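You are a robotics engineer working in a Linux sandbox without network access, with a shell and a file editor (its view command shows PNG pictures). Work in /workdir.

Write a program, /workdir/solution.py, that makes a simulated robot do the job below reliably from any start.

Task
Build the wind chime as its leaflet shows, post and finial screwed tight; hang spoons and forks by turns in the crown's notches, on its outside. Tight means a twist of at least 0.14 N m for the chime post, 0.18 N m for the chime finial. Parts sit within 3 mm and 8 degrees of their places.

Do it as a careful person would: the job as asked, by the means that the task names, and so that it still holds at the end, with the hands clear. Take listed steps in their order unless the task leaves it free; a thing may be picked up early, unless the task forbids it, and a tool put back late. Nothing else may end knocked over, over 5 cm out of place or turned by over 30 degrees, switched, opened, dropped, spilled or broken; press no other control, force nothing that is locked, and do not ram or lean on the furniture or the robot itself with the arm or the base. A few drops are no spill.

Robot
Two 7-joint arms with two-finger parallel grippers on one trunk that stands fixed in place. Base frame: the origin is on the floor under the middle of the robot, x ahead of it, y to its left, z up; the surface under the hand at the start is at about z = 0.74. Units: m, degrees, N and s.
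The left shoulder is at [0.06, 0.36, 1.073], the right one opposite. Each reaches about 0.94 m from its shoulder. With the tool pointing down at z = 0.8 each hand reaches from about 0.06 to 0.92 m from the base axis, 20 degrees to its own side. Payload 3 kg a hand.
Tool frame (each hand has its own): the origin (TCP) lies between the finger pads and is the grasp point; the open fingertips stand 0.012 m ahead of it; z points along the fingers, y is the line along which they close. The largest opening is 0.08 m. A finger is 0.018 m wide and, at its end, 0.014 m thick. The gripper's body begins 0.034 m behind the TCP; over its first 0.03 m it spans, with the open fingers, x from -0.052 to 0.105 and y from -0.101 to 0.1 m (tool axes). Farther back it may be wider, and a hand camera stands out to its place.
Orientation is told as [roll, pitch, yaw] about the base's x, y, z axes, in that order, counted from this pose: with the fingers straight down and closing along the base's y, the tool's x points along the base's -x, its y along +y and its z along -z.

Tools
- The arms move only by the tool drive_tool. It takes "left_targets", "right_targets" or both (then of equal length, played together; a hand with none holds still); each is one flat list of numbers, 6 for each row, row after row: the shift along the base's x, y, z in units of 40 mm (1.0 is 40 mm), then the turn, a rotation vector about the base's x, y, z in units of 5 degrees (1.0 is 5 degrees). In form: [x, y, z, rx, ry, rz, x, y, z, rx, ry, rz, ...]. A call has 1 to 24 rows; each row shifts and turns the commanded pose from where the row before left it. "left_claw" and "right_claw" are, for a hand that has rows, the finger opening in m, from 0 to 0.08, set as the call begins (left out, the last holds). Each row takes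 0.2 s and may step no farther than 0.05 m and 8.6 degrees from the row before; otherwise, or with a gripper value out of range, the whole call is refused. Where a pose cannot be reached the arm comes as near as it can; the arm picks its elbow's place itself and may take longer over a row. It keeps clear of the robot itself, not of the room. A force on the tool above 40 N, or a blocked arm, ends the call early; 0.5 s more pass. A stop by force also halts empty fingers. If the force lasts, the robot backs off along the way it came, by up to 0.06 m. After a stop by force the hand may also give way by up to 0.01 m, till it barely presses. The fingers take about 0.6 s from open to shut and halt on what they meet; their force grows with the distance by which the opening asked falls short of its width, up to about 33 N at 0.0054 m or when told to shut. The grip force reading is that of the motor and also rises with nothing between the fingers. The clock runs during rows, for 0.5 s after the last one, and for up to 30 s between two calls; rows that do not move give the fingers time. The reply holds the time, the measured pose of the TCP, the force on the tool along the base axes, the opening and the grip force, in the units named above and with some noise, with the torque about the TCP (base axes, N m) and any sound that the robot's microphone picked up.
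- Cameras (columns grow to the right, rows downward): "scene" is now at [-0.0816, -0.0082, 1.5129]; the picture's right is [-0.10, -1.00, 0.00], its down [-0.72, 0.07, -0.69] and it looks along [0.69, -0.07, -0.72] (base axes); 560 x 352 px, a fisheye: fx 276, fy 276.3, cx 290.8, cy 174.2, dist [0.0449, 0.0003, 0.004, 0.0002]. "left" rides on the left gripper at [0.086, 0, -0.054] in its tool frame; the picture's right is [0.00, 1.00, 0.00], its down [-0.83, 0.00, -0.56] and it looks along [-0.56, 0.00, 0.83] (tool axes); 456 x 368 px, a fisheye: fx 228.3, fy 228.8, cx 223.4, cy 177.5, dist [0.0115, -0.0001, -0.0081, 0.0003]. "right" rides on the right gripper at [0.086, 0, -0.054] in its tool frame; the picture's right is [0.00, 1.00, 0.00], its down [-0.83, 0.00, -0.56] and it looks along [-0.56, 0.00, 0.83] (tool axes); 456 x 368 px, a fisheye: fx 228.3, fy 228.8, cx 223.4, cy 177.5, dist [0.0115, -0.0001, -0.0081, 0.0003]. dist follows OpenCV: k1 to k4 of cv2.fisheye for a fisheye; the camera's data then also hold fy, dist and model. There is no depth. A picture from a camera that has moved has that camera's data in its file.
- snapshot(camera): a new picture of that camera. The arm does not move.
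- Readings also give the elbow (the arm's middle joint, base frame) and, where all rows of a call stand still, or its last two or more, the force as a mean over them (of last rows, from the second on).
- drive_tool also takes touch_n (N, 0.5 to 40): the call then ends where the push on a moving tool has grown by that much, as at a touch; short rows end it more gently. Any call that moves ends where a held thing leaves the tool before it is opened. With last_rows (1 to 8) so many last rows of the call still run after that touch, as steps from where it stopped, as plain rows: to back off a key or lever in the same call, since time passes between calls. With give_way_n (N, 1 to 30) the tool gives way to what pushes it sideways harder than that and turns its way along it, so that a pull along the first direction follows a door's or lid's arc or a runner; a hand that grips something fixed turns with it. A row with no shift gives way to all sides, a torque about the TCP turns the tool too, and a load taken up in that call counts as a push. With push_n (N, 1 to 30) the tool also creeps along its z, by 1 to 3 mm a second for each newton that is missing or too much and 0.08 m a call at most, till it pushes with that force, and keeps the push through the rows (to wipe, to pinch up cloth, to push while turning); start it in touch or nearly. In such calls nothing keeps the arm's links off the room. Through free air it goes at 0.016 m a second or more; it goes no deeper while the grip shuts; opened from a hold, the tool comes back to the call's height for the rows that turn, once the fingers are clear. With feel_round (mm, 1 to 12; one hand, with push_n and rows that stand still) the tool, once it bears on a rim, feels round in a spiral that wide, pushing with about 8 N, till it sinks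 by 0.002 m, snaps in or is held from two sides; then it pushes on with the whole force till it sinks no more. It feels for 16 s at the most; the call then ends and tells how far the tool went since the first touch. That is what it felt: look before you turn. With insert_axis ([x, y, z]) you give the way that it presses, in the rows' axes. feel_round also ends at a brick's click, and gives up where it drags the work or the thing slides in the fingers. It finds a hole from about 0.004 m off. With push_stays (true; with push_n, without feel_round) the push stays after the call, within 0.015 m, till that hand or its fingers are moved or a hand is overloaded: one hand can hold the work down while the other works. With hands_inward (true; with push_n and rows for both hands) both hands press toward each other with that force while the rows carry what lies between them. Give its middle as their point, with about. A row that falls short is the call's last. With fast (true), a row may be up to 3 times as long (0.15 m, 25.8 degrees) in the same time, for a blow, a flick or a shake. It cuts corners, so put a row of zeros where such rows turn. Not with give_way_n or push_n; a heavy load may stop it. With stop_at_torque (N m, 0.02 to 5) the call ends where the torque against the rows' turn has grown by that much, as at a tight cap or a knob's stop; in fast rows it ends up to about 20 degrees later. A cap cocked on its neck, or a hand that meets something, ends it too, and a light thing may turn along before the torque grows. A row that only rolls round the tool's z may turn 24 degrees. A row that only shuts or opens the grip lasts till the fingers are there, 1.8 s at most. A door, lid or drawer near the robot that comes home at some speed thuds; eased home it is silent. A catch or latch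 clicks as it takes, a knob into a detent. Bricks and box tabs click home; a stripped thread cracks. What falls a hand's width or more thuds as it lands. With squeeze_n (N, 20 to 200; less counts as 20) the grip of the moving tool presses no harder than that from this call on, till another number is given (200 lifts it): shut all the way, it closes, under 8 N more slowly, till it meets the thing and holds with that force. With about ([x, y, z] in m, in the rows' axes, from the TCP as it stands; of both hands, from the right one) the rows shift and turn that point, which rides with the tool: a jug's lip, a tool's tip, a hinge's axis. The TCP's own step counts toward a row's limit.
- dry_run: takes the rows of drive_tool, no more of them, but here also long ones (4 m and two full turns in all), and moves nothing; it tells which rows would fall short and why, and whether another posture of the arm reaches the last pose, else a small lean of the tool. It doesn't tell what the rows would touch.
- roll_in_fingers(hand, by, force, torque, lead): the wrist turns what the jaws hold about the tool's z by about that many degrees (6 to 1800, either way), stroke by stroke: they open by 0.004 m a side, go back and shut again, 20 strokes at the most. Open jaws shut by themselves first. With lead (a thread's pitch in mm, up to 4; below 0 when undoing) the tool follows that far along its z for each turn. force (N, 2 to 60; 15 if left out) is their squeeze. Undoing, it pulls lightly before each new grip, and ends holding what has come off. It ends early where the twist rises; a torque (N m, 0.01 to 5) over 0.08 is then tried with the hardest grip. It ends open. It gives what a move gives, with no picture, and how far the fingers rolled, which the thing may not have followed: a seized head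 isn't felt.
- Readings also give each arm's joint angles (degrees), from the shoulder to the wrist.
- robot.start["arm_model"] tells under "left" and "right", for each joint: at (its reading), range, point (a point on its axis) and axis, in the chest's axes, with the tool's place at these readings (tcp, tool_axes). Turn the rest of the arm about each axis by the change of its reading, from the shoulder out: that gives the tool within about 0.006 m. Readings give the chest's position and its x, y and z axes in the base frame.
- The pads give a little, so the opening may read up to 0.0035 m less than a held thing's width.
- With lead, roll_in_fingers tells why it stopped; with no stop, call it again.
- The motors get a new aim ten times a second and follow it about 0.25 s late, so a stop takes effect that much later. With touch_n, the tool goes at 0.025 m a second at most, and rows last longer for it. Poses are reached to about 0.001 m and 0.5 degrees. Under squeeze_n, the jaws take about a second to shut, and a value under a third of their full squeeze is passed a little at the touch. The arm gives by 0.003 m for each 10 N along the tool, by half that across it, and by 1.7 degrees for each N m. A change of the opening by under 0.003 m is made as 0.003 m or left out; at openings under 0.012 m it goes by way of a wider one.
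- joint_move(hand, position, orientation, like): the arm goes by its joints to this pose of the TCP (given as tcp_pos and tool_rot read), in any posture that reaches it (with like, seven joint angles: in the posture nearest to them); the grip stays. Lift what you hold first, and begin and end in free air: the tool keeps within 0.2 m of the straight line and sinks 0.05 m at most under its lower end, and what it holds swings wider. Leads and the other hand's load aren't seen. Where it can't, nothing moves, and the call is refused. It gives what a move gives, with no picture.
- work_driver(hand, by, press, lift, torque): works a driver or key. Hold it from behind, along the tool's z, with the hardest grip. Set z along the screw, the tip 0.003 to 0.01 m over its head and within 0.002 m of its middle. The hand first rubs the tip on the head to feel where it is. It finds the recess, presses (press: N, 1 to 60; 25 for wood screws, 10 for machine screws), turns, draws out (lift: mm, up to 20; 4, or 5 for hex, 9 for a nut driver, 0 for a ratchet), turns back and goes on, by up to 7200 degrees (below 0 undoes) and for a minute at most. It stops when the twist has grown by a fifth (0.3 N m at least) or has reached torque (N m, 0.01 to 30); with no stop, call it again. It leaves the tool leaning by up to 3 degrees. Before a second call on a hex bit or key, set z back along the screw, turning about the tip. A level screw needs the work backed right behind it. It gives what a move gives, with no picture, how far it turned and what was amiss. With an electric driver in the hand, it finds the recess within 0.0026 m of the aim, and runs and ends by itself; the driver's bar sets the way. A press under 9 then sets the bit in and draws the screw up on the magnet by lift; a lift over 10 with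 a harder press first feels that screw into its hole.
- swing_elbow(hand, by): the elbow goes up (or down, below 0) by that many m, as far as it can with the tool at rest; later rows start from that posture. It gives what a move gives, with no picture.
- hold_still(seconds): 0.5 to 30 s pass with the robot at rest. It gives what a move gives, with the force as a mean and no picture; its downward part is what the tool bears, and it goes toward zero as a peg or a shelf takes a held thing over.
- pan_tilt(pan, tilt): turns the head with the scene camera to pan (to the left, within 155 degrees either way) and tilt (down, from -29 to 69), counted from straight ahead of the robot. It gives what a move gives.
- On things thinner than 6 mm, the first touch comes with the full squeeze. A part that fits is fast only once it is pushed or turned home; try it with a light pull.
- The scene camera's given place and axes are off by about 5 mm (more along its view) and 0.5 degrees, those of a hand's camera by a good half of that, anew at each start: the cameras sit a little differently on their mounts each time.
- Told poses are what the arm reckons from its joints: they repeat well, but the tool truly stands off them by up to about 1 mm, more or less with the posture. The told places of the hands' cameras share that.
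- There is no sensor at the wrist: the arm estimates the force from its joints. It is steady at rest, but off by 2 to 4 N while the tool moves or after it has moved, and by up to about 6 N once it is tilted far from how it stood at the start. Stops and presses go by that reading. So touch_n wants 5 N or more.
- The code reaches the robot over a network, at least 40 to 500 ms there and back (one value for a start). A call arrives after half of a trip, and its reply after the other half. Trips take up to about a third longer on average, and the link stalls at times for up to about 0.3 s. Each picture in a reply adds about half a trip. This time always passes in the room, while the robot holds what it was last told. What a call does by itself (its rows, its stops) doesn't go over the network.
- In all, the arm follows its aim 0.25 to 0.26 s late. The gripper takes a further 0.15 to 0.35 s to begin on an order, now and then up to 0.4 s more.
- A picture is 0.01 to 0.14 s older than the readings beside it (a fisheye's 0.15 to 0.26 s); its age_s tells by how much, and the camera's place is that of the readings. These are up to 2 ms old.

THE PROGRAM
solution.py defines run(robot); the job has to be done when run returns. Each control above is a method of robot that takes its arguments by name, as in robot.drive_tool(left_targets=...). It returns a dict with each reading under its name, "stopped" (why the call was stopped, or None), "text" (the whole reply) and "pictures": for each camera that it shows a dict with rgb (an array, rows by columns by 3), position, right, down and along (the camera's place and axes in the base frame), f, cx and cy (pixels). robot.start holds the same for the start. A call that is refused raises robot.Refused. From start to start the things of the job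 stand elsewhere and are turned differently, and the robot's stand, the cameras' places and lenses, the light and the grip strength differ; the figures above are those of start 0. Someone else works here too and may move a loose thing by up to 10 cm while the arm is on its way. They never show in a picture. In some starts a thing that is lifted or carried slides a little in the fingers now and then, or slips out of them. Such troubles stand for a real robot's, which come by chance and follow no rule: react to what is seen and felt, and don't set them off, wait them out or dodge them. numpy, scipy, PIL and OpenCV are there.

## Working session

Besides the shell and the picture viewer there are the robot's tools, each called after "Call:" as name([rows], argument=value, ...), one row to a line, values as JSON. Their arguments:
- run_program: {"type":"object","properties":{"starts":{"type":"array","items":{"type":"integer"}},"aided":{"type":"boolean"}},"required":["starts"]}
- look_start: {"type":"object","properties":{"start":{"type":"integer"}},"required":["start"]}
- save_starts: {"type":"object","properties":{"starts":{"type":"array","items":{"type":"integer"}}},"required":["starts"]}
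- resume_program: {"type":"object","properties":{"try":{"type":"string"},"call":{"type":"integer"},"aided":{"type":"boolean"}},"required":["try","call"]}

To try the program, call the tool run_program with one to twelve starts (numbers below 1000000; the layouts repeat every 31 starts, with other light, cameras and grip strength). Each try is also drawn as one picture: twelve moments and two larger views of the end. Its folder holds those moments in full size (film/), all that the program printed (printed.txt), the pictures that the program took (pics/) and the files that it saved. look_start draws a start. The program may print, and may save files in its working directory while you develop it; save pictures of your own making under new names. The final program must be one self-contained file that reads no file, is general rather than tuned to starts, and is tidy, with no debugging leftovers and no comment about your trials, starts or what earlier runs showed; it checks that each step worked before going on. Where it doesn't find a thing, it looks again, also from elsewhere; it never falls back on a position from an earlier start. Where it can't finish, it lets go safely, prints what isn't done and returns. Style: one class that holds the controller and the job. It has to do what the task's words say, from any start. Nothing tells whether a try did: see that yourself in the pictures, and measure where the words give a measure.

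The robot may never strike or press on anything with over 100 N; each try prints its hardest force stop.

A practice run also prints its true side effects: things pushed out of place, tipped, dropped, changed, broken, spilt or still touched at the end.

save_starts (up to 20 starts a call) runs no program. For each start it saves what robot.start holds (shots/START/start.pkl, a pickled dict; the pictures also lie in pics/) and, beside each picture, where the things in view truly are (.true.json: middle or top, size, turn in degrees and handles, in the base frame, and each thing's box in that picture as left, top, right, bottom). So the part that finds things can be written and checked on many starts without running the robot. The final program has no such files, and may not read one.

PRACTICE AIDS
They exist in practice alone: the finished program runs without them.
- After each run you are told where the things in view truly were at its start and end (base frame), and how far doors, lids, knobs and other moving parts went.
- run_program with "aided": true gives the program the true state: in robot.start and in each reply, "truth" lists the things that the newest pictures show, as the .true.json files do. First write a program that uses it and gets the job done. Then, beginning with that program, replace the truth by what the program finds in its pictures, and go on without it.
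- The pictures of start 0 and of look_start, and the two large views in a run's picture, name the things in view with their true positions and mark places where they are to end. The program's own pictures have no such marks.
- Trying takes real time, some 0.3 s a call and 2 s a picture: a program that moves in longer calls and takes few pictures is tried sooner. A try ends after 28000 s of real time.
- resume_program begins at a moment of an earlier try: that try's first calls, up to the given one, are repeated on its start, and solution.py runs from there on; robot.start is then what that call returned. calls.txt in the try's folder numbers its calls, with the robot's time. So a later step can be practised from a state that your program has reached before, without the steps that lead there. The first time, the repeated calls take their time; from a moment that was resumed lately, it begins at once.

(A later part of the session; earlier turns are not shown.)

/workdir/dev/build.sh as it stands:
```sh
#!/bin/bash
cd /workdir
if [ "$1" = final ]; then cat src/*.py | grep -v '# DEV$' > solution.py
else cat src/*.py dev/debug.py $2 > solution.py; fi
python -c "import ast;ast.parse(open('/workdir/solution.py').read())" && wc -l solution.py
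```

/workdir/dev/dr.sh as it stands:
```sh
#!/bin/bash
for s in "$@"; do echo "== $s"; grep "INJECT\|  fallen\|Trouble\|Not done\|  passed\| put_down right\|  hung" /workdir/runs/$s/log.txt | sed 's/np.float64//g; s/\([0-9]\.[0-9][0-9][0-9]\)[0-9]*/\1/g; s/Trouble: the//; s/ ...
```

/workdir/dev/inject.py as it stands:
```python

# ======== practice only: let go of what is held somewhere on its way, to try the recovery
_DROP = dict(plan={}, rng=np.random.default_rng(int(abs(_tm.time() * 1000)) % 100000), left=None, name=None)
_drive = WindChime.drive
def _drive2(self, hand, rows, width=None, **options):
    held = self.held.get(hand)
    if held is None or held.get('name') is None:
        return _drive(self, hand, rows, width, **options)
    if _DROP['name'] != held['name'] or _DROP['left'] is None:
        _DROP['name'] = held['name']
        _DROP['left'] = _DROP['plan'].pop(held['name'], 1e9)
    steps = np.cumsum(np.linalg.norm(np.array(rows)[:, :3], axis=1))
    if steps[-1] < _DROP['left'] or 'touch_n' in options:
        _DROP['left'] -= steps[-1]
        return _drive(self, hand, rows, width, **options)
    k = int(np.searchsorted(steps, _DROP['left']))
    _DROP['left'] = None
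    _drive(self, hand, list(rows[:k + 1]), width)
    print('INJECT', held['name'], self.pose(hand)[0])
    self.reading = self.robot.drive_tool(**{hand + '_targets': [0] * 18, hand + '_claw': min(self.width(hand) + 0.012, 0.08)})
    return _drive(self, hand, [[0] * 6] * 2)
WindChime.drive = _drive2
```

```bash
cd /workdir; sed -n 471,900p src/f_job.py
```

```text
        tip, attitude = self.thread(name, POST_TOP, min(POST_TOP - seat, 0.06))
        self.peck(tip, attitude, LEDGE, [0.0007 * way + 0.0004 * k * heading(30) for k in (0, 1, -1) for way in LATTICE[:19]])
        drop = self.in_hand("left")["place"][2] - (tip[2] - POST_TOP + seat) - 0.002
        way = min(drop, self.pose("left")[0][2] - tip[2] + 0.028)
        self.shift("left", -way * UP, pace=0.004, touch_n=10)
        if drop - way > 0.06:
            self.lower_aslant(name, seat + TABLE + 0.025, attitude[0] - 75)
        else:
            self.lost.append(("left", self.release("left")))
            self.shift("left", (tip[2] + 0.03 - self.pose("left")[0][2]) * UP)
        self.find_lost()
        if name not in self.built:
            raise RuntimeError(f"the {name} is not on its seat")

    def lower_aslant(self, name, lowest, yaw):
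        """Tips the hand aside of the post, round the part in its fingers, and takes that down."""
        hand, attitude = "left", (yaw, 58)
        part = self.in_hand(hand)
        tcp, tool = self.pose(hand)
        pivot = point_of(part, min(part["shape"]["profile"][:, 1].max() - 0.0025, (tcp - part["place"])[2]))
        self.lost.append((hand, self.let_go(hand)))
        self.move(hand, pivot, attitude, (pivot - tcp) @ tool, spin=3, squeeze_n=20)
        (tcp, tool), boxes = self.pose(hand), hand_boxes(0.04)
        points, way = self.obstacles(["post", name]), 0
        while way < part["place"][2] - lowest and self.room(hand, boxes, tcp - way * UP, tool, points) > 0.008:
            way += 0.005
        self.shift(hand, -way * UP, pace=0.005, touch_n=12)
        self.fingers(hand, 0.04)
        self.shift(hand, 0.03 * UP - 0.07 * heading(yaw), pace=0.02, squeeze_n=200)

    # ------------------------------------------------------------ screwing

    def straddle(self, height):
        """Brings the open fingers down round what stands on the chime's axis at a height."""
        foot = self.things["foot"]
        attitude = self.outward("left", foot["place"]), 0
        if self.askew("left") > 35:
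            self.park("left")
        self.travel("left", point_of(foot, height + 0.045), attitude, 0.045)
        if not self.settle("left", point_of(foot, height), attitude, pace=0.005, touch_n=7):
            raise RuntimeError("something is in the way over the chime")

    def roll(self, name, degrees, **options):
        """Screws down what is between the fingers; gives the reason if that stopped early."""
        self.reading = self.robot.roll_in_fingers(hand="left", by=degrees, force=15, lead=1.25, **options)
        if "nothing" in (self.reading["stopped"] or ""):
            self.lost.append(("left", name))
            raise RuntimeError(f"the {name} is not between the fingers")
        return self.reading["stopped"] or ""

    def fit_post(self):
        """Stands the post on the stud, screws it down by its shaft and tightens it."""
        if "post" not in self.built:
            self.set_on_thread("post", STUD_TOP, 0)
        self.straddle(POST_TOP - 0.012)
        self.roll("post", 1150)
        self.shift("left", 0.05 * UP)
        self.tighten_post()

    def tighten_post(self):
        """Turns the post by its thick socket, from the side."""
        hand, lean, point = "left", -72, np.array([0, 0, 0.004])
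        if self.askew(hand) > 35:
            self.park(hand)
        socket = point_of(self.things["foot"], 0.053)
        boxes, points = hand_boxes(0.04), self.obstacles(["foot", "post"])

        def room(first):
            return min(self.room(hand, boxes, socket + out * (heading(yaw) + 0.3 * UP), stance(yaw, lean), points)
                       for yaw in (first, first - 20, first - 40) for out in (0, 0.03, 0.07))

        first = max(self.outward(hand, socket) - np.arange(105, 170, 8), key=lambda yaw: min(room(yaw), 0.015))
        last = first - 40
        self.hover(hand, socket + 0.11 * heading(first) + 0.3 * UP, (first, 0), 0.04)
        self.move(hand, socket + 0.09 * heading(first) + 0.15 * UP, (first, lean))
        self.move(hand, socket + 0.06 * heading(first) + 0.02 * UP, (first, lean))
        if not self.chime_in_place(self.look(hand)):
            self.lost.append((hand, "post"))
            raise RuntimeError("the chime is not where it was")
        twists = []
        while len(twists) < 2 or (len(twists) < 4 and max(twists) < 0.16):
            if not self.settle(hand, socket, (first, lean), point, pace=0.005, touch_n=9):
                raise RuntimeError("something is in the way of the post's socket")
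            self.fingers(hand, 0)
            if abs(self.width(hand) - 0.0245) > 0.003:
                raise RuntimeError("the fingers miss the post's socket")
            self.move(hand, socket, (last, lean), point, spin=2)
            loaded = self.twist(hand)
            self.fingers(hand, 0.04)
            twists.append(loaded - self.twist(hand))
            print("twist", twists[-1])  # DEV
        self.move(hand, socket + 0.07 * heading(last) + 0.03 * UP, (last, lean))
        view = self.look(hand)
        self.move(hand, socket + 0.1 * heading(last) + 0.2 * UP, (last, lean))
        self.move(hand, socket + 0.11 * heading(first) + 0.3 * UP, (first, 0))
        if not self.chime_in_place(view):
            self.lost.append((hand, "post"))
            raise RuntimeError("the chime is not where it was")
        if self.post_gap(view) > 0.0015:
            raise RuntimeError("the post does not go down its thread")

    def post_gap(self, view):
        """Sees how far the post stands above its seat."""
        seat = point_of(relocate([view], self.things["foot"], 2, 0.1), SEATS["post"] * MM)
        fits = [refit([view], new_thing("post", seat + gap * MM * UP), 0.7, 1, reaches=(2, 1.5, 1.5)) for gap in (0, 2, 4)]
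        print("  post", [(round((t["place"][2] - seat[2]) * 1000, 1), round(t["support"], 2)) for t in fits])  # DEV
        return max(fits, key=lambda post: post["support"])["place"][2] - seat[2]

    def fit_finial(self):
        """Sets the finial on the post and screws it tight."""
        seat = SEATS["finial"] * MM
        if "finial" not in self.built:
            self.set_on_thread("finial", POST_TOP, 0.012)
        self.straddle(seat + 0.018)
        for _ in range(3):
            if self.roll("finial", 1080):
                break
        self.shift("left", 0.05 * UP)
        if self.finial_gap() > 0.0035:
            raise RuntimeError("the finial does not go down its thread")
        self.straddle(seat + 0.012)
        if not any("rose" in self.roll("finial", 180, torque=0.2) for _ in range(3)):
            raise RuntimeError("the finial does not get tight")
        self.shift("left", 0.05 * UP)
        self.park("left")

    def finial_gap(self):
        """Sees how far the finial stands above its seat."""
        seat = point_of(self.things["foot"], STACK["finial"] * MM)
        window = colour_window(self.look("left"), "brass", seat + 0.016 * UP)
        fits = [(overlap([window], new_thing("finial", seat + gap * UP)), gap) for gap in np.arange(-3, 13) * MM]
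        print("  gap", max(fits))  # DEV
        return max(fits)[1]

    # ------------------------------------------------------------ hanging the cutlery

    def count_notches(self):
        """Sees how the crown is turned, and gives the spoons every other notch and the forks those between."""
        if not self.find_on_post("right", "crown") or "crown" not in self.built:
            raise RuntimeError("the crown is not to be seen")
        first = self.outward("right", self.things["foot"]["place"]) - 112.5
        first += wrap(bearing(self.things["crown"]["axes"][:, 0]) - first, 45)
        self.notches = {name: first + 45 * k for name, k in zip(SLOTS, (1, 3, 5, 7, 0, 2, 4, 6))}

    def hung_at(self, name):
        """A spoon or fork as it hangs in its notch."""
        crown, yaw = self.things["crown"], self.notches[name]
        drift = wrap(bearing(crown["axes"][:, 0]) - yaw, 45)
        self.notches = {other: notch + drift for other, notch in self.notches.items()}
        return new_thing(name.split()[0], crown["place"] - 0.0745 * heading(yaw + drift) + 0.035 * UP, yaw + drift)

    def piece_grip(self, name, piece):
        """A grip of the right hand on a spoon's or fork's handle: lengthwise, or across it if it has fallen."""
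        yaw, lean = attitude_along(piece)
        options = [(yaw + wound, lean + more) for wound in (0, 360) for more in (0, 4, 8, 12, 18, 24)]
        shifts = [np.zeros(3)]
        if "fallen" in piece:
            options = [(yaw + 180 * k, lean) for k in range(-1, 4) for lean in range(-40, 25, 8)]
            shifts = [MM * piece["axes"] @ (x, 0, z) for z in (-6, -13, -20) for x in (0, 4, -4)]
        for shift in shifts:
            grip = self.best_grip("right", [grasp_point(piece) + shift], hand_boxes(opening_for(piece)), options, [name])
            if grip:
                return grip[0], grip[1] + shift
        return None

    def pick_up(self, name):
        """Picks up a fallen spoon or fork by its handle; if it lies badly for that, lays it elsewhere."""
        if self.misses[name] % 2 or not self.piece_grip(name, self.things[name]):
            return self.fetch(name, self.things["foot"]["place"])
        self.misses[name] += 1
        self.grasp("right", name, lambda piece: self.piece_grip(name, piece))
        self.draw_out("right")
        self.misses[name] = 0

    def unhook(self, name):
        """Takes a spoon or fork off the crown, or off its rail and along that out of the rack."""
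        hand, rack = "right", self.things["rack"]
        self.grasp(hand, name, lambda piece: self.piece_grip(name, piece))
        self.racked.discard(name)
        self.shift(hand, 0.016 * UP, pace=0.004)
        self.shift(hand, -0.022 * heading(self.attitude(hand)[0]), pace=0.005)
        self.shift(hand, 0.04 * UP, pace=0.02)
        (tcp, tool), along = self.pose(hand), rack["axes"][:, 1]
        end = tcp + (0.16 - (tcp - rack["place"]) @ along) * along
        if inside(rack, tcp) > 0 and self.reaches(hand, end, tool):
            if self.room(hand, self.boxes(hand, 0.015), end, tool, self.obstacles()) > 0.008:
                self.move(hand, end)

    def hand_over(self, giver, taker, attitude):
        """Passes a spoon or fork to the other hand; the left takes it by its end, the right by its handle."""
        piece, tool, views = without(self.in_hand(giver), "grip"), stance(*attitude), []
        if taker == "left":
            piece["grip"] = ENDS[piece["kind"]]
        aside = SIDE[taker] * 0.08 * heading(ACROSS)
        self.travel(taker, grasp_point(piece) - 0.08 * tool[:, 2] + aside, attitude, opening_for(piece))
        for offset in ((0, 0.03, -0.055), (0, 0, -0.035)):
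            self.move(taker, grasp_point(piece) + tool @ offset, attitude)
            views.append(self.look(taker))
        seen = relocate(views, piece, 2, 2, 3, 3, 7)
        print("  passed", ((grasp_point(seen) - grasp_point(piece)) * 1000).round(1), rotation_vector(seen["axes"] @ piece["axes"].T).round(1), round(seen["support"], 2))  # DEV
        piece = seen if seen["support"] > 0.4 else piece
        if self.settle(taker, grasp_point(piece), pace=0.004, touch_n=8):
            self.fingers(taker, 0)
        if self.holds(taker, piece):
            del self.held[giver]
            self.note_held(taker, piece)
        empty = giver if taker in self.held else taker
        self.fingers(empty, 0.045)
        self.shift(empty, -0.08 * self.pose(empty)[1][:, 2], pace=0.02)
        self.shift(empty, SIDE[empty] * 0.08 * heading(ACROSS), pace=0.03)
        if empty == taker:
            raise RuntimeError(f"the {taker} hand misses the {piece['name']}")

    def regrip(self):
        """Has the left hand hold a spoon or fork by its end while the right takes it more nearly lengthwise."""
        if "right" in self.held:
            slant = righting_lean(self.held["right"])
            spread = max(75 - abs(slant), 70 if slant > 0 else 34)
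            self.travel("right", MEETING, (ACROSS - 180, -spread / 2) if slant > 0 else (ACROSS, spread / 2))
            self.hand_over("right", "left", (ACROSS - 180, spread / 2))
        held = self.held["left"]
        self.move("left", MEETING, (ACROSS - 180, min(righting_lean(held) % 360 / 2, 60)), held["place"])
        yaw, lean = attitude_along(self.in_hand("left"))
        self.hand_over("left", "right", (wrap(yaw), np.clip(lean, -60, 60)))
        self.park("left")

    def held_lengthwise(self):
        """Tells whether the right hand holds a spoon or fork so that it can hang it on the crown."""
        held = self.held.get("right")
        return held is not None and "grip" not in held and held["axes"][1, 1] > 0 and -5 < righting_lean(held) < 30

    def facing(self, piece):
        """The yaw at which the right hand faces a hanging spoon or fork."""
        yaw, now = bearing(piece["axes"][:, 0]), self.attitude("right")[0]
        middle = now if abs(wrap(yaw - now)) < 20 else self.outward("right", piece["place"]) + 45
        return middle + wrap(yaw - middle)

    def face_hook(self, goal, out, rise, aside=0.0):
        """The pose of the right hand that holds its spoon or fork out from and above a goal."""
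        held = self.held["right"]
        attitude = self.facing(goal), np.clip(righting_lean(held), 0, 26)
        return goal["place"] - stance(*attitude) @ held["place"] + goal["axes"] @ (-out, aside, rise), attitude

    def carry_round(self, goal):
        """Carries the held spoon or fork round the crown toward a goal, so that it would not fall far."""
        crown = self.things["crown"]["place"]
        middle = self.outward("right", crown) + 45
        first, last = middle + wrap(bearing(crown - self.pose("right")[0]) - middle), middle + wrap(self.facing(goal) - middle)
        for yaw in np.linspace(first, last, int(abs(last - first) / 40) + 2):
            swing = turn(UP, yaw - last)
            passed = dict(goal, place=crown + swing @ (goal["place"] - crown), axes=swing @ goal["axes"])
            self.hover("right", *self.face_hook(passed, 0.035, 0.025))

    def sight_notch(self, name):
        """Looks twice at the crown on the way to a notch; gives the spoon or fork as it is to hang there."""
        hand, views = "right", []
        inward = np.sign(wrap(self.notches[name] - self.outward(hand, self.things["foot"]["place"])))
        for go, offsets in ((self.hover, (0.028, 0.025, 0.03 * inward)), (self.move, (0.021, 0.021))):
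            go(hand, *self.face_hook(self.hung_at(name), *offsets))
            views.append(self.look(hand))
            crown = dict(self.things["crown"], behind=[self.things["bead 2"], self.things["dome"]])
            crown = relocate(views, crown, 2.5, 1, 0.3, 4, 7, spins=(0, -9, 9, -18, 18))
            print("  crown", crown["place"], round(bearing(crown["axes"][:, 0]), 1), round(crown["support"], 2))  # DEV
            if crown["support"] < 0.34:
                self.lost.append((hand, "crown"))
                raise RuntimeError("the crown is not where it was")
            self.things["crown"] = dict(crown, place=at_height(crown["place"], self.things["crown"]["place"][2]))
        return self.hung_at(name)

    def hook_on(self, goal):
        """Lowers the held spoon or fork till its hook is down over an edge, and lets go."""
        hand = "right"
        self.check_held(hand)
        attitude, hook = self.face_hook(goal, 0, 0)[1], point_of(self.held[hand], -0.03)
        for way in LATTICE[:7]:
            self.settle(hand, point_of(goal, -0.03) + 0.019 * UP + 0.002 * goal["axes"] @ way, attitude, hook, pace=0.005)
            self.shift(hand, -0.02 * UP, pace=0.002, touch_n=5)
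            print("  hook", (self.in_hand(hand)["place"] - goal["place"]) @ goal["axes"] * 1000)  # DEV
            short = self.in_hand(hand)["place"][2] - goal["place"][2]
            if short < 0.003:
                self.release(hand)
                self.shift(hand, 0.03 * UP - 0.01 * heading(attitude[0]))
                return
            self.shift(hand, (0.019 - short) * UP)
        raise RuntimeError(f"the {self.held[hand]['name']} does not hook on")

    def seen_hanging(self, name, goal):
        """Tells whether the right hand sees a spoon or fork hang about as in a goal, and notes its place."""
        view = self.look("right")
        piece = max((relocate([view], dict(goal, place=goal["place"] + rise * UP), 2.5, 1.5, 3, 3, 7) for rise in (0, 0.005)),
                    key=lambda thing: thing["support"])
        ray, facing = piece["place"] - view["eye"], goal["axes"][:, 0]
        piece["place"] = piece["place"] + ray * ((goal["place"] - piece["place"]) @ facing) / (ray @ facing)
        print("  hung", (piece["place"] - goal["place"]) @ goal["axes"] * 1000, piece["axes"][:, 2], round(piece["support"], 2))  # DEV
        there = likeness([view], piece) > 0.7
        if there:
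            self.things[name] = piece
        return there

    def hang(self, name):
        """Hooks a spoon or fork into its notch."""
        for _ in range(6):
            if self.held_lengthwise():
                break
            if self.held:
                self.regrip()
            else:
                (self.pick_up if "fallen" in self.things[name] else self.unhook)(name)
        else:
            raise RuntimeError(f"the {name} stays askew in the fingers")
        self.carry_round(self.hung_at(name))
        goal = self.sight_notch(name)
        self.hook_on(goal)
        if not self.seen_hanging(name, goal):
            self.lost.append(("right", name))
            raise RuntimeError(f"the {name} does not hang on the crown")
        _, aside, above = (point_of(self.things[name], -0.03) - point_of(goal, -0.03)) @ goal["axes"]
        if abs(aside) > 0.0027 or above > 0.0048:
            raise RuntimeError(f"the {name} is not down in its notch")
        self.built.append(name)

    def find_hanging(self, name):
        """Tells whether a spoon or fork that has left the fingers hangs on the crown or on its rail."""
        for goal in (self.hung_at(name), in_rack(self.things["rack"], name)):
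            yaw = self.facing(goal)
            self.hover("right", goal["place"] + 0.035 * UP - 0.015 * heading(yaw), (yaw, 0), 0.05)
            if self.seen_hanging(name, goal):
                return True
        return False

    # ------------------------------------------------------------ the whole job

    def find_lost(self):
        """Looks for what has left the fingers or was not in its place."""
        while self.lost:
            hand, name = self.lost[-1]
            if name in SLOTS:
                found = "laid" not in self.things[name] and self.find_hanging(name)
            else:
                near = name in self.built or apart(self.things[name]["place"], self.things["foot"]["place"]) < 0.02
                found = name in SEATS and near and self.find_on_post(hand, name)
            if not found:
                self.search(hand, name)
            self.lost.pop()

    def back_off(self, hand):
        """Takes a hand a little away from whatever it is near."""
        if hand in self.held and self.held[hand]["kind"] == "foot":
            self.lost.append((hand, self.release(hand)))
        if hand in self.held:
            self.shift(hand, 0.03 * UP, pace=0.005, touch_n=10)
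            return
        for _ in range(3):
            (tcp, tool), width = self.pose(hand), np.clip(self.width(hand), 0.04, 0.08)
            if self.headroom(hand, hand_boxes(width), tcp, tool, self.obstacles()) > 0.015:
                return
            self.fingers(hand, width)
            self.shift(hand, -0.05 * tool[:, 2], pace=0.005, touch_n=10, squeeze_n=200)

    def recover(self):
        """After a mishap: takes the hands clear, sets down a part that is still held, and looks for what is lost."""
        for hand in SIDE:
            with contextlib.suppress(RuntimeError):
                self.back_off(hand)
        for hand in sorted(SIDE, key=lambda other: other in self.held):
            held = self.held.get(hand)
            if held and ("grip" in held or not (held["name"] in ("post", "tube") or self.held_lengthwise())):
                with contextlib.suppress(RuntimeError):
                    self.put_down(hand, self.things["foot"]["place"])
            self.park(hand)
        self.find_lost()

    def leave_off(self):
        """Puts down or hangs back what the hands still hold, and takes them clear."""
        self.lost.clear()
        self.recover()
        if self.held_lengthwise():
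            goal = in_rack(self.things["rack"], self.held["right"]["name"])
            self.hover("right", *self.face_hook(goal, 0.018, 0.021))
            self.hook_on(goal)
        for hand in SIDE:
            if hand in self.held:
                self.put_down(hand, self.things["foot"]["place"])
            self.park(hand)

    def attempt(self, step, *arguments):
        """Tries a step up to seven times; tells whether it worked."""
        for again in range(7):
            try:
                if again:
                    self.recover()
                step(*arguments)
                return True
            except (RuntimeError, ValueError, LookupError, self.robot.Refused) as trouble:
                print("Trouble:", trouble)
                if not isinstance(trouble, RuntimeError): print(__import__("traceback").format_exc())  # DEV
        return False

    def run(self):
        steps = [("find the parts", self.survey), ("place the foot", self.place_foot),
                 ("screw on the post", self.fit_post),
                 *((f"put on the {name}", self.stack_part, name) for name in list(STACK)[:-1]),
                 ("screw on the finial", self.fit_finial),
                 ("find the notches", self.count_notches), *((f"hang {name}", self.hang, name) for name in SLOTS),
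                 ("take the hand clear", self.park, "right")]
        while steps and self.attempt(*steps[0][1:]):
            steps.pop(0)
        if steps:
            self.attempt(self.leave_off)
            print("Not done:", ", ".join(step[0] for step in steps))


def run(robot):
    WindChime(robot).run()
```

```bash
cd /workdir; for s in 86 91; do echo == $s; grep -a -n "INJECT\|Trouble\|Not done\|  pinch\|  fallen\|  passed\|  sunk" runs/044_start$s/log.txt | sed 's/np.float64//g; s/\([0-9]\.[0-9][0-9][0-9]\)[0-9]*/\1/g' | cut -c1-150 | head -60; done
```

```text
== 86
387:  sunk [ 0.747 -0.392 11.012]
390:Trouble: the post misses its thread
436:  sunk [ 0.299  0.1    11.461]
439:Trouble: the post misses its thread
483:  sunk [ 0.391 -0.419 11.303]
486:Trouble: the post misses its thread
534:  sunk [ 0.207 -0.108 11.154]
537:Trouble: the post misses its thread
585:  sunk [ 0.308 -0.079 11.071]
588:Trouble: the post misses its thread
629:  sunk [-0.217 -0.245 10.989]
632:Trouble: the post misses its thread
676:  sunk [ 0.193 -0.891 10.772]
1579:  sunk [ 0.111 -0.097  5.646]
1704:INJECT spoon 1 [ 0.533 -0.023  0.972]
1709:Trouble: the spoon 1 has turned in the fingers
1760:  passed [-0.1  0.7  0.4] [-0.5  0.2  0. ] 0.1
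1777:Trouble: the left hand misses the spoon 1
1835:  passed [ 0.3 -1.4 -1. ] [-0.3  0.  -0.4] 0.1
1852:Trouble: the left hand misses the spoon 1
1910:  passed [ 1.6  0.2 -0.3] [-0.1  1.2 -0.1] 0.12
1927:Trouble: the left hand misses the spoon 1
1985:  passed [-0.3  3.7  0.9] [ 1.7  0.6 -0.7] 0.11
2002:Trouble: the left hand misses the spoon 1
2060:  passed [ 0.5 -3.2 -0.1] [-0.1 -0.3  1. ] 0.12
2077:Trouble: the left hand misses the spoon 1
2078:Not done: spoon 1
== 91
397:  sunk [-0.521  0.538  8.539 ]
1289:  sunk [-0.012 -0.100  5.36  ]
1757:INJECT fork 1 [ 0.636  -0.037  0.972]
1762:Trouble: the fork 1 has turned in the fingers
1826:  fallen [0.626 0.067 0.748] 0.89 ((-140.263), (83.859))
1957:  passed [-0.3  5.9  1.6] [-0.7  1.3  0.4] 0.49
1987:  passed [-0.3 -4.5 -0.9] [ 0.  -4.5 -1. ] 0.34
2020:  passed [ 0.9 -4.  -0.2] [-0.4 -4.   2.2] 0.63
2050:  passed [-1.1 -3.5  1.2] [-0.1  1.5 -2.6] 0.54
2177:INJECT fork 2 [ 0.608 -0.245  0.971]
2182:Trouble: the fork 2 has turned in the fingers
2338:  fallen [ 0.619 -0.326  0.741 ] 1.19 ((-264.958), (83.855))
2472:  passed [-2.3  1.9  1. ] [ 0.1 -0.2 -0. ] 0.45
2489:Trouble: the left hand misses the fork 2
2523:Trouble: the right arm touches something
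2551:Trouble: the right arm touches something
2579:Trouble: the right arm touches something
2607:Trouble: the right arm touches something
2608:Not done: fork 2
```

```bash
cd /workdir; cat dev/debug.py; cat dev/mk.sh; cat dev/x5.py; ls runs/044_start91 | head -20
```

```text
# ======== development wrapper
import pickle as _pk, time as _tm, traceback as _tb
np.set_printoptions(precision=4, suppress=True, linewidth=200)
_LOG = dict(views=[], n=0, depth=0, stage='')
def _fmt(a):
    if isinstance(a, np.ndarray): return str(a.round(4).tolist())
    if isinstance(a, (tuple, list)): return '(' + ','.join(_fmt(x) for x in a[:6]) + ')'
    if isinstance(a, (float, np.floating)): return '%.4g' % a
    if callable(a) or isinstance(a, dict): return '.'
    return str(a)
class _Robot:
    def __init__(s, r): s._r = r; s.start = r.start; s.Refused = r.Refused
    def __getattr__(s, n):
        def f(**k):
            r = getattr(s._r, n)(**k); _LOG['n'] += 1
            h = k.get('hand') or ('left' if 'left_targets' in k else 'right' if 'right_targets' in k else None)
            if 'truth' in r and n == 'snapshot': _LOG['truth'] = r['truth']
            if n != 'snapshot':
                extra = [l for l in r['text'].split('\n') if not l.startswith(('t:', 'left_', 'right_', 'chest', 'head', 'left joints', 'right joints'))]
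                if h: print('      .%d %s %s t%.0f' % (_LOG['n'], n[:5], h[0], r['t']), r[h + '_tcp_pos'], r[h + '_tool_rot'], 'F', r[h + '_wrist_force'], 'Tz', r[h + '_ft_torque'][2], 'w', r[h + '_width'], r[h + '_grip_force'], 'q', *[round(x) for x in r[h + '_joint angles']])
                for l in extra: print('    >>', _LOG['n'], l[:260])
            return r
        return f
def _wrap(name):
    old = getattr(WindChime, name)
    def f(self, *a, **k):
        print(' ' * _LOG['depth'] + '#%d' % _LOG['n'], name, *[_fmt(x) for x in a if not (isinstance(x, list) and x and isinstance(x[0], dict))])
        _LOG['depth'] += 1; was = _LOG['stage']; _LOG['stage'] = was + '/' + name + ''.join(' ' + x for x in a if isinstance(x, str))
        if _LOG['depth'] == 1: _pk.dump({k: ({n: {a: b for a, b in t.items() if a != 'views'} for n, t in v.items()} if k in ('things', 'held') else v) for k, v in self.__dict__.items() if k not in ('robot', 'reading', 'views')}, open('state_%d.pkl' % _LOG['n'], 'wb'))
        try: return old(self, *a, **k)
        finally: _LOG['depth'] -= 1; _LOG['stage'] = was
    setattr(WindChime, name, f)
_QUIET = 'run piece_grip held_lengthwise facing guesses face_hook bends_back off_wall twist find_wall chime_in_place askew grounded aside_grip free_ground follow part_grip ceiling first_notch route pose outward attitude width drive shift move settle fingers rest reaches floor obstacles boxes room best_grip note let_go hung_at build_in spot_margins all_round travel hover look in_hand note_held holds upright identify overview attempt steps'.split()
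for _n in [n for n in vars(WindChime) if not n.startswith('_') and n not in _QUIET]: _wrap(_n)
_look = WindChime.look
def _look2(self, hand):
    v = _look(self, hand)
    strip = lambda t: {k: x for k, x in t.items() if k in ('kind', 'place', 'axes', 'name')}
    _LOG['views'].append(dict(n=_LOG['n'], stage=_LOG['stage'], hand=hand, pic=_LOG['pic'], tcp=v['tcp'], tool=v['tool'], width=v['width'], mount=list(self.mount[hand]), cloth=v['cloth'],
        things={n: strip(t) for n, t in self.things.items()}, held={h: strip(t) for h, t in self.held.items()}, truth=_LOG.pop('truth', None)))
    print('      view', len(_LOG['views']) - 1)
    return v
WindChime.look = _look2
_mv = make_view
def make_view(picture, *a):
    _LOG['pic'] = picture
    return _mv(picture, *a)
def run(robot):
    import contextlib, io
    r = _Robot(robot)
    if 'left' not in r.start.get('pictures', {}) or 'right' not in r.start['pictures'] or 'arm_model' not in r.start:
        r.start = dict(r.start, pictures={h: robot.snapshot(camera=h)['pictures'][h] for h in SIDE}, arm_model=_pk.load(open('/workdir/shots/0/start.pkl', 'rb'))['arm_model'])
    c = WindChime(r); t0 = _tm.process_time(); o = io.StringIO(); end = ''
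    with contextlib.redirect_stdout(o):
        try: _script(c)
        except Exception: end = _tb.format_exc(); print(end)
    open('log.txt', 'w').write(o.getvalue())
    print(*[l for l in o.getvalue().split('\n') if l.startswith(('Not done', 'Trouble')) and 'slipped' not in l], end[-160:], 'END cpu %.0f' % (_tm.process_time() - t0), sep='\n')
    for k in range(0, len(_LOG['views']), 50): _pk.dump(_LOG['views'][k:k + 50], open('views%02d.pkl' % (k // 50), 'wb'))
def _restore(c, run, n):
    c.__dict__.update(_pk.load(open('/workdir/runs/%s/state_%d.pkl' % (run, n), 'rb')))
    for t in list(c.things.values()) + list(c.held.values()): t['shape'] = SHAPES[t['kind'].split("'")[0]]
    L = sum((_pk.load(open(f, 'rb')) for f in sorted(__import__('glob').glob('/workdir/runs/%s/views*.pkl' % run))), [])
    c.views = {h: [_mv(r['pic'], r['tcp'], r['tool'], r['width'], c.mount[h], c.cloth[h]) for r in L if r['stage'] == '/survey' and r['hand'] == h] for h in SIDE}
    c.doubtful.add('finial')
def _script(c): c.run()
mk () 
{ 
    ( echo "_CASE=$1; _ONLY=True";
    cat dev/inject.py dev/x5.py ) > tmp/x.py;
    dev/build.sh dev tmp/x.py
}
def _try(c, step, *a, n=4):
    for again in range(n):
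        try:
            if again: c.recover()
            step(*a); return True
        except (RuntimeError, ValueError, LookupError, c.robot.Refused) as e:
            print('Trouble:', e)
            if not isinstance(e, RuntimeError): print(_tb.format_exc())
            if 'not to be found' in str(e) or 'out of reach' in str(e): break
    return False
def _script(c):
    run, n, plan = _CASE
    _restore(c, run, n)
    _DROP['plan'].update(plan)
    for name in SLOTS:
        if name in c.built: continue
        if name not in plan and _ONLY: break
        if not _try(c, c.hang, name):
            c.lost.clear()
            if c.held: break
            print('Not done:', name); c.recover()
    c.park('right')
calls.txt
film
film.png
log.txt
pics
printed.txt
solution.py
state_0.pkl
state_122.pkl
state_185.pkl
state_256.pkl
state_294.pkl
state_326.pkl
state_381.pkl
state_41.pkl
state_428.pkl
state_463.pkl
state_530.pkl
state_533.pkl
state_572.pkl
```

```bash
cd /workdir; sed -n '345,392p' runs/044_start86/log.txt | cut -c1-170 | sed 's/ q .*//'; echo; sed -n '2472,2530p' runs/044_start91/log.txt | cut -c1-230
```

```text
     #129 shut left post
      .130 drive l t274 [0.8955, 0.2654, 0.9582] [0.0, -24.0, -6.4] F [-1.4, 0.3, -0.2] Tz -0.18 w 0.0078 32.7
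      #130 check_grip left
      .131 drive l t276 [0.8957, 0.2657, 0.9882] [0.0, -24.0, -6.4] F [-0.4, 0.7, -3.4] Tz -0.13 w 0.0078 32.8
    #131 check_grip left
    #131 carry_near left (-34.55,23.96)
      .132 drive l t277 [0.8958, 0.2659, 0.9979] [0.0, -24.0, -6.4] F [-1.6, 1.1, -2.6] Tz -0.2 w 0.0078 33.3
     #132 check_grip left
      .133 drive l t282 [0.7683, 0.1022, 0.9979] [0.4, -23.9, -34.9] F [-1.5, -0.4, -1.8] Tz 0.02 w 0.0078 32.7
     #133 check_grip left
    #133 check_held left
      view 31
  held [ 0.7 -0.5 -2.5] [-0.2 -0.2 -0. ] 0.68
   #134 sight_tip -34.55 0.034 0
      .135 drive l t284 [0.7673, 0.1016, 1.0123] [-0.1, -24.2, -34.7] F [-1.2, 0.2, -2.2] Tz -0.02 w 0.0078 32.9
    #135 check_grip left
      .136 drive l t288 [0.6821, -0.0015, 1.0127] [0.0, -23.6, -34.7] F [-1.0, 0.9, -1.7] Tz -0.04 w 0.0078 33.1
    #136 check_grip left
      view 32
      .138 drive l t292 [0.6202, -0.0923, 1.0126] [0.1, -23.6, -34.2] F [-0.6, 0.2, -1.9] Tz -0.03 w 0.0078 33.5
    #138 check_grip left
      view 33
  tip [ 0.6515 -0.0471  0.7404] 0.63
    #139 check_held left 0.0015
      view 34
  held [ 0.2  0.2 -0.2] [ 0.1 -0.1 -0. ] 0.66
      .141 drive l t296 [0.6522, -0.0466, 1.0073] [0.1, -23.6, -34.7] F [-1.3, 0.5, -2.5] Tz 0.1 w 0.0078 33.0
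   #141 check_grip left
   #141 peck [0.6515, -0.0471, 0.7745] (-34.55,23.73) 0 [[0.0, 0.0, 0.0], [0.0009, 0.0, 0.0], [0.0005, 0.0008, 0.0], [0.0004, -0.0008, 0.0], [-0.0004, 0.0008, 0.0], [-0.0
      .142 drive l t298 [0.6507, -0.047, 0.9912] [-0.4, -24.0, -34.5] F [-1.1, -0.4, -2.3] Tz 0.06 w 0.0078 32.9
    #142 check_grip left
      .143 drive l t299 [0.651, -0.0459, 0.9913] [-0.4, -23.9, -34.5] F [-1.3, -0.4, -2.3] Tz 0.02 w 0.0078 33.5
    #143 check_grip left
      .144 drive l t300 [0.651, -0.0459, 0.9913] [-0.4, -24.0, -34.5] F [-1.4, -0.3, -2.3] Tz 0.02 w 0.0078 33.2
    #144 check_grip left
      .145 drive l t302 [0.6515, -0.0449, 0.9921] [-0.4, -24.0, -34.5] F [-1.1, -0.2, -2.7] Tz 0.0 w 0.0078 33.2
    #145 check_grip left
      .146 drive l t305 [0.6515, -0.0453, 0.9818] [-0.3, -24.2, -34.6] F [-0.6, -1.0, -3.3] Tz 0.05 w 0.0078 33.5
    #146 check_grip left
  peck 0 [0. 0.] [ 1.   0.5 -5.4] [-0.6, -1.0, -3.3] False
      .147 drive l t308 [0.6517, -0.0468, 0.9762] [0.0, -23.7, -34.7] F [0.5, -3.0, -1.7] Tz 0.12 w 0.0078 33.6
  #147 check_grip left
  sunk [ 0.7477 -0.3925 11.0122]
      .148 drive l t310 [0.6514, -0.0453, 1.0056] [-0.1, -23.9, -34.6] F [-1.0, 0.3, -3.8] Tz -0.03 w 0.0078 32.4
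  #148 check_grip left
Trouble: the post misses its thread
#148 recover
 #148 back_off left

  passed [-2.3  1.9  1. ] [ 0.1 -0.2 -0. ] 0.45
      .965 drive l t2111 [0.538, -0.0158, 1.1847] [0.0, -35.0, -79.9] F [0.7, 1.6, 1.1] Tz 0.03 w 0.0367 0.1 q 29 -4 4 116 34 49 -65
   #965 check_grip left
      .966 drive l t2112 [0.5389, -0.0157, 1.1845] [0.0, -34.9, -79.9] F [-0.4, 1.2, 0.7] Tz -0.03 w 0.0367 0.1 q 29 -4 4 115 34 49 -65
   #966 check_grip left
      .967 drive l t2113 [0.539, -0.0156, 1.1856] [0.0, -34.9, -79.9] F [-0.5, 0.9, -0.1] Tz -0.11 w 0.0367 0.1 q 29 -4 4 115 34 49 -65
   #967 check_grip left
      .968 drive l t2114 [0.5381, -0.0157, 1.1854] [0.0, -35.0, -79.9] F [0.4, 1.3, -0.5] Tz -0.15 w 0.0367 0.0 q 29 -5 4 116 34 49 -65
   #968 check_grip left
      .969 drive l t2116 [0.5381, -0.0156, 1.1854] [0.0, -34.9, -79.9] F [0.4, 1.3, -0.5] Tz -0.15 w 0.0 30.7 q 29 -4 4 116 34 49 -65
   #969 check_grip left
      .970 drive l t2119 [0.5381, -0.0156, 1.1854] [0.0, -35.0, -79.9] F [0.3, 1.2, -0.5] Tz -0.14 w 0.0451 0.1 q 29 -4 4 116 34 49 -65
   #970 check_grip left
      .971 drive l t2120 [0.5298, 0.0298, 1.2509] [0.0, -35.0, -79.9] F [0.2, 0.9, -1.3] Tz -0.1 w 0.0451 0.0 q 26 -11 2 113 32 59 -64
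   #971 check_grip left
      .972 drive l t2122 [0.5163, 0.1083, 1.2509] [0.1, -35.0, -79.9] F [0.5, 0.1, 1.1] Tz -0.04 w 0.0451 0.1 q 24 -18 -3 120 32 63 -70
   #972 check_grip left
Trouble: the left hand misses the fork 2
#972 recover
 #972 back_off left
  #972 headroom left [[[-0.009, 0.009], [0.0226, 0.0366], [0.005, 0.012]], [[-0.009, 0.009], [0.0226, 0.0466], [-0.005, 0.005]], [[-0.011, 0.011], [0.0226, 0.0526], [-0.012, -0.005]], [[-0.011, 0.011], [0.0226, 0.0586], [-0.034, -
 #972 back_off right
      .973 drive r t2124 [0.5517, -0.0799, 1.1309] [0.3, 35.2, -79.9] F [2.0, 1.3, 0.3] Tz 0.05 w 0.0137 40.6 q 39 -3 -19 117 38 64 83
  #973 check_grip right
 #973 park left
      .974 drive l t2128 [0.4989, 0.34, 1.2514] [-0.2, 0.0, 0.2] F [0.1, -1.6, -0.6] Tz -0.07 w 0.0451 0.1 q -3 -21 5 114 2 87 1
  #974 check_grip left
      .975 drive l t2130 [0.5005, 0.3402, 1.0689] [-0.1, 0.0, 0.1] F [-0.7, -0.4, 0.1] Tz -0.1 w 0.0451 0.0 q -3 -18 5 138 2 60 1
  #975 check_grip left
      .976 joint l t2131 [0.4198, 0.4504, 1.0506] [-0.1, 0.1, 0.0] F [0.5, -0.3, -0.5] Tz 0.0 w 0.0451 0.0 q -13 -30 -1 152 0 59 -14
 #976 put_down right [0.6043, -0.1423, 0.7401]
      .977 drive r t2141 [0.6381, -0.3223, 1.1312] [-0.2, -11.0, 0.4] F [0.9, -0.4, -0.9] Tz -0.02 w 0.0137 40.2 q 29 -3 -25 116 -3 56 5
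  #977 check_grip right
      .978 drive r t2142 [0.6488, -0.3529, 1.1311] [-0.2, -16.9, 10.3] F [0.1, 0.3, -0.7] Tz -0.01 w 0.0137 39.9 q 28 -4 -27 119 1 48 -10
  #978 check_grip right
      .979 drive r t2148 [0.6489, -0.3517, 0.8498] [0.0, -16.4, 11.3] F [0.8, 1.5, -0.3] Tz -0.19 w 0.0137 40.1 q 22 25 -18 128 38 15 -40
  #979 check_grip right
      .980 drive r t2150 [0.6491, -0.3521, 0.7798] [0.0, -16.4, 11.2] F [0.1, -1.0, 0.2] Tz -0.16 w 0.0137 39.7 q 14 35 -8 124 45 8 -48
  #980 check_grip right
      .981 drive r t2152 [0.6506, -0.3551, 0.7595] [0.1, -17.2, 10.5] F [1.2, 0.0, 0.8] Tz -0.01 w 0.0137 39.8 q 10 38 -4 122 48 4 -50
    >> 981 the right forearm leant on something, up to 31 N
    >> 981 hardest press of base, trunk or arm so far: 31 N
  #981 check_grip right
 #981 park right
 #981 find_lost
#981 hang fork 2
 #981 regrip
      .982 drive r t2158 [0.6473, -0.3522, 1.0351] [0.1, -16.6, 10.8] F [0.8, 3.0, -1.3] Tz -0.23 w 0.0137 39.7 q 33 2 -33 127 8 35 -16
    >> 982 the right forearm leant on something, up to 29 N
    >> 982 hardest press of base, trunk or arm so far: 31 N
  #982 check_grip right
Trouble: the right arm touches something
#982 recover
 #982 back_off left
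  #982 headroom left [[[-0.009, 0.009], [0.0226, 0.0366], [0.005, 0.012]], [[-0.009, 0.009], [0.0226, 0.0466], [-0.005, 0.005]], [[-0.011, 0.011], [0.0226, 0.0526], [-0.012, -0.005]], [[-0.011, 0.011], [0.0226, 0.0586], [-0.034, -
 #982 back_off right
      .983 drive r t2160 [0.647, -0.3523, 1.0651] [0.1, -16.7, 10.8] F [0.8, 0.7, 1.3] Tz -0.2 w 0.0137 39.9 q 33 0 -32 125 5 39 -14
    >> 983 hardest press of base, trunk or arm so far: 31 N
  #983 check_grip right
```

```bash
cd /workdir; grep -a "  sunk" runs/04[1-4]_start*/log.txt | awk '{print $1, $NF}' | sed 's/runs.//; s/.log.txt://; s/_start/:/; s/\]//' | tr '\n' ';' | cut -c1-2500
```

```text
042:67 7.5549;042:67 5.3779;042:68 8.6138;042:68 5.3983;042:69 6.3607;042:69 5.9179;042:70 ;042:70 5.4707;042:71 7.8106;042:71 5.6261;042:72 8.1082;042:72 6.1663;043:73 8.5567;043:73 5.6613;043:74 10.2131;043:74 5.6893;043:75 5.8807;043:76 8.1009;043:76 5.7021;043:77 8.0496;043:77 5.6931;043:78 9.8387;043:78 5.6923;043:79 8.6743;043:79 5.7028;043:80 8.9383;043:80 5.9967;043:81 8.3018;043:81 5.1405;043:82 8.4762;043:82 5.3134;043:83 8.4842;043:83 5.2765;043:84 9.2467;043:84 5.6299;044:85 8.9206;044:86 11.0122;044:86 11.4611;044:86 11.3034;044:86 11.1542;044:86 11.0713;044:86 10.9899;044:86 10.7722;044:86 5.6464;044:87 7.5172;044:87 5.453;044:88 6.2359;044:89 7.2009;044:89 5.5176;044:90 8.0391;044:90 5.4043;044:91 ;044:91 ;044:92 8.1467;044:92 5.7934;044:93 7.6221;044:93 5.7986;044:94 10.5524;044:94 5.2018;
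```

```bash
cd /workdir; cat src/c_shapes.py; cat dev/t81.py; grep -a -n "view " runs/044_start91/log.txt | awk -F: '$1>2440 && $1<2480'
```

```text
# ---------------------------------------------------------------- the parts, in mm

def lathe(*profile, bore=False):
    """A turned body from its radii and heights, bottom to top."""
    top = profile[-1][1]
    end = [(4, top), (4, top - 1)] if bore else [(0, top)]
    return np.array([(0, profile[0][1]), *profile, *end], float) * MM


def slab(corners, origin, first, second, thickness):
    """The edges of a flat polygon of some thickness: two ends and two face normals each."""
    first, second = np.array(first, float), np.array(second, float)
    face = np.cross(first, second)
    points = origin + np.array(corners, float) @ [first, second]
    sides = unit(np.cross(np.roll(points, -1, 0) - points, face))
    half, wires = face * thickness / 2, []
    for i, (a, b) in enumerate(zip(points, np.roll(points, -1, 0))):
        wires += [((a + s * half) * MM, (b + s * half) * MM, s * face, sides[i]) for s in (-1, 1)]
        if thickness > 5:
            wires.append(((a - half) * MM, (a + half) * MM, sides[i - 1], sides[i]))
    return np.array(wires)


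def block(middle, size):
    x, y = size[0] / 2, size[1] / 2
    return slab([(-x, -y), (x, -y), (x, y), (-x, y)], np.array(middle), (1, 0, 0), (0, 1, 0), size[2])


def mirrored(half):
    return list(half) + [(-y, z) for y, z in reversed(half)]


def crown_rim():
    """Eight notched sides; the x axis goes through a notch."""
    side = mirrored([(29, 0.5), (29, 13.7), (8.5, 13.7), (6, 8.2)])
    wires = np.vstack([slab(side, 70 * heading(a), heading(a + 90), UP, 2.5) for a in range(0, 360, 45)])
    return wires[np.abs(wires[:, 0, 2] - wires[:, 1, 2]) < 0.01]


def cutlery(lower):
    """A hanging spoon or fork from the top of its handle down; its hook points along x."""
    handle = [(2.4, -84), (2.8, -58), (4.2, -40), (6.5, -22), (7.4, -14), (7, -4), (4.5, 0)]
    wires = slab(mirrored(lower + handle), np.zeros(3), (0, 1, 0), UP, 2.3)
    wires[:, :2, 0] += np.interp(wires[:, :2, 2], [-0.084, -0.058], [0.008, 0])
    return wires


def rack():
    parts = [block((0, 0, 5), (150, 258, 10))]
    for x in (-40, 40):
        parts.append(slab(mirrored([(119, 120), (119, 132.5)]), np.array([x, 0, 0]), (0, 1, 0), UP, 2.5))
        parts += [block((x, y, 73), (16, 10, 126)) for y in (-124, 124)]
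    return np.vstack(parts)


BALL = [(8, 0), (10.2, 2.5), (11.3, 5), (12, 10), (11.3, 15), (10.2, 17.3), (8, 19.6)]
SHAPES = {
    "foot": dict(profile=lathe((68, 0), (68, 5.5), (65, 8.5), (12, 22), (4, 22), (4, 34)), colour="iron",
                 rings=[(8, (10, 62, 1), (74, 86, -1))]),
    "post": dict(profile=lathe((12.2, 0), (12.2, 28.5), (7.7, 35), (7.7, 50), (3.7, 50), (3.7, 233)), colour="brass",
                 rings=[(z, (0, 3.5, 1), (16, 24, -1)) for z in (20, 45, 90, 140, 190)], half=(0.1165, 0.004)),
    "disc": dict(profile=lathe((41.6, 0), (41.6, 3), (11.8, 3), (11.8, 15.8), bore=True), colour="copper",
                 rings=[(5, (0, 38, 1), (47, 58, -1))]),
    "tube": dict(profile=lathe((7.8, 0), (7.8, 70), bore=True), colour="copper",
                 rings=[(z, (0, 5, 1), (16, 24, -1)) for z in (12, 35, 60)], half=(0.035, 0.008)),
    "bead": dict(profile=lathe(*BALL, bore=True), colour="teal", rings=[(10, (0, 9, 1), (18, 26, -0.7))]),
    "crown": dict(profile=lathe((11.8, 0), (11.8, 18), bore=True), wires=crown_rim(), colour="copper",
                  rings=[(9, (67, 77, 1), (0, 10, 0.4), (84, 95, -1), (30, 58, -0.4))]),
    "dome": dict(profile=lathe((29.5, 0), (29.5, 1.2), (26.5, 7.5), (19.6, 12.8), (9.8, 15.5), (9.8, 26), bore=True),
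                 colour="silver", rings=[(12, (0, 24, 1), (36, 46, -1))]),
    "finial": dict(profile=lathe((8.6, 0), (8.6, 3), (13, 4.6), (13, 14.6), (5, 17.5), (7.3, 24.5), (1.2, 33)),
                   colour="brass", rings=[(10, (0, 11, 1), (24, 32, -1))]),
    "peg": dict(profile=lathe((3.5, 0), (3.5, 16))),
    "board": dict(wires=block((0, 0, 4), (300, 250, 8)), colour="wood", half=(0.15, 0.125)),
    "rack": dict(wires=rack(), colour="wood", half=(0.075, 0.129)),
    "spoon": dict(wires=cutlery([(4, -136), (10, -129), (13.5, -114), (10.5, -99), (3, -92)]), colour="silver",
                  half=(0.068, 0.005)),
    "fork": dict(wires=cutlery([(9.5, -136), (10.5, -116), (9.5, -100), (3, -91)]), colour="brass", half=(0.068, 0.005)),
}

# Height of the grasp point over a thing's base, and the thing's width there.
GRIPS = {"foot": (37.5, 8), "post": (210, 7.8), "disc": (20.5, 24), "tube": (63, 16), "bead": (13.5, 23.5),
         "crown": (20, 23), "dome": (29, 20), "finial": (11, 26), "spoon": (-6, 14), "fork": (-6, 14)}
# Other grasp points and widths: the bowl or the tines, and further places along a spoon or fork.
ENDS = {"spoon": (MM * np.array([8, 0, -114]), 0.027), "fork": (MM * np.array([8, 0, -116]), 0.021)}
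PINCHES = [(MM * np.array([x, 0, z]), width * MM)
           for x, z, width in ((0, -16, 14), (0, -45, 8), (4, -70, 5), (8, -128, 21))]
# Tilts at which a part may come to rest after a fall.
TILTS = {"disc": [22], "dome": [25], "crown": [9], "bead": [60, 90], "finial": [38, 90, 118]}
# What goes on the post, with the height of its base over the foot's.
STACK = {"disc": 72, "tube": 88, "bead 1": 158, "crown": 178, "bead 2": 196, "dome": 216, "finial": 242}
SEATS = {"post": 22, **STACK}
STUD_TOP, POST_TOP = 0.034, 0.255
# How far the post's ledge lies under its tip, and the finial's knurl over its base.
LEDGE, KNURL = 0.0115, 0.01
# Places round a guess, a step apart, the nearest first.
LATTICE = sorted((a * heading(0) + b * heading(60) for a in range(-3, 4) for b in range(-3, 4) if abs(a + b) < 4),
                 key=lambda place: (round(place @ place), -place[0]))
# The tops of the handles in the rack's axes.
SLOTS = {f"{kind} {k + 1}": MM * np.array([x, y - 54 * k, 158])
         for kind, x, y in (("spoon", -44.5, 94.5), ("fork", 35.5, 67.5)) for k in range(4)}
from r import *
L=views(sys.argv[1]); ks=[int(a) for a in sys.argv[2:]]
save([raw(L[k]) for k in ks],3)
2468:      view 173
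2471:      view 174
```

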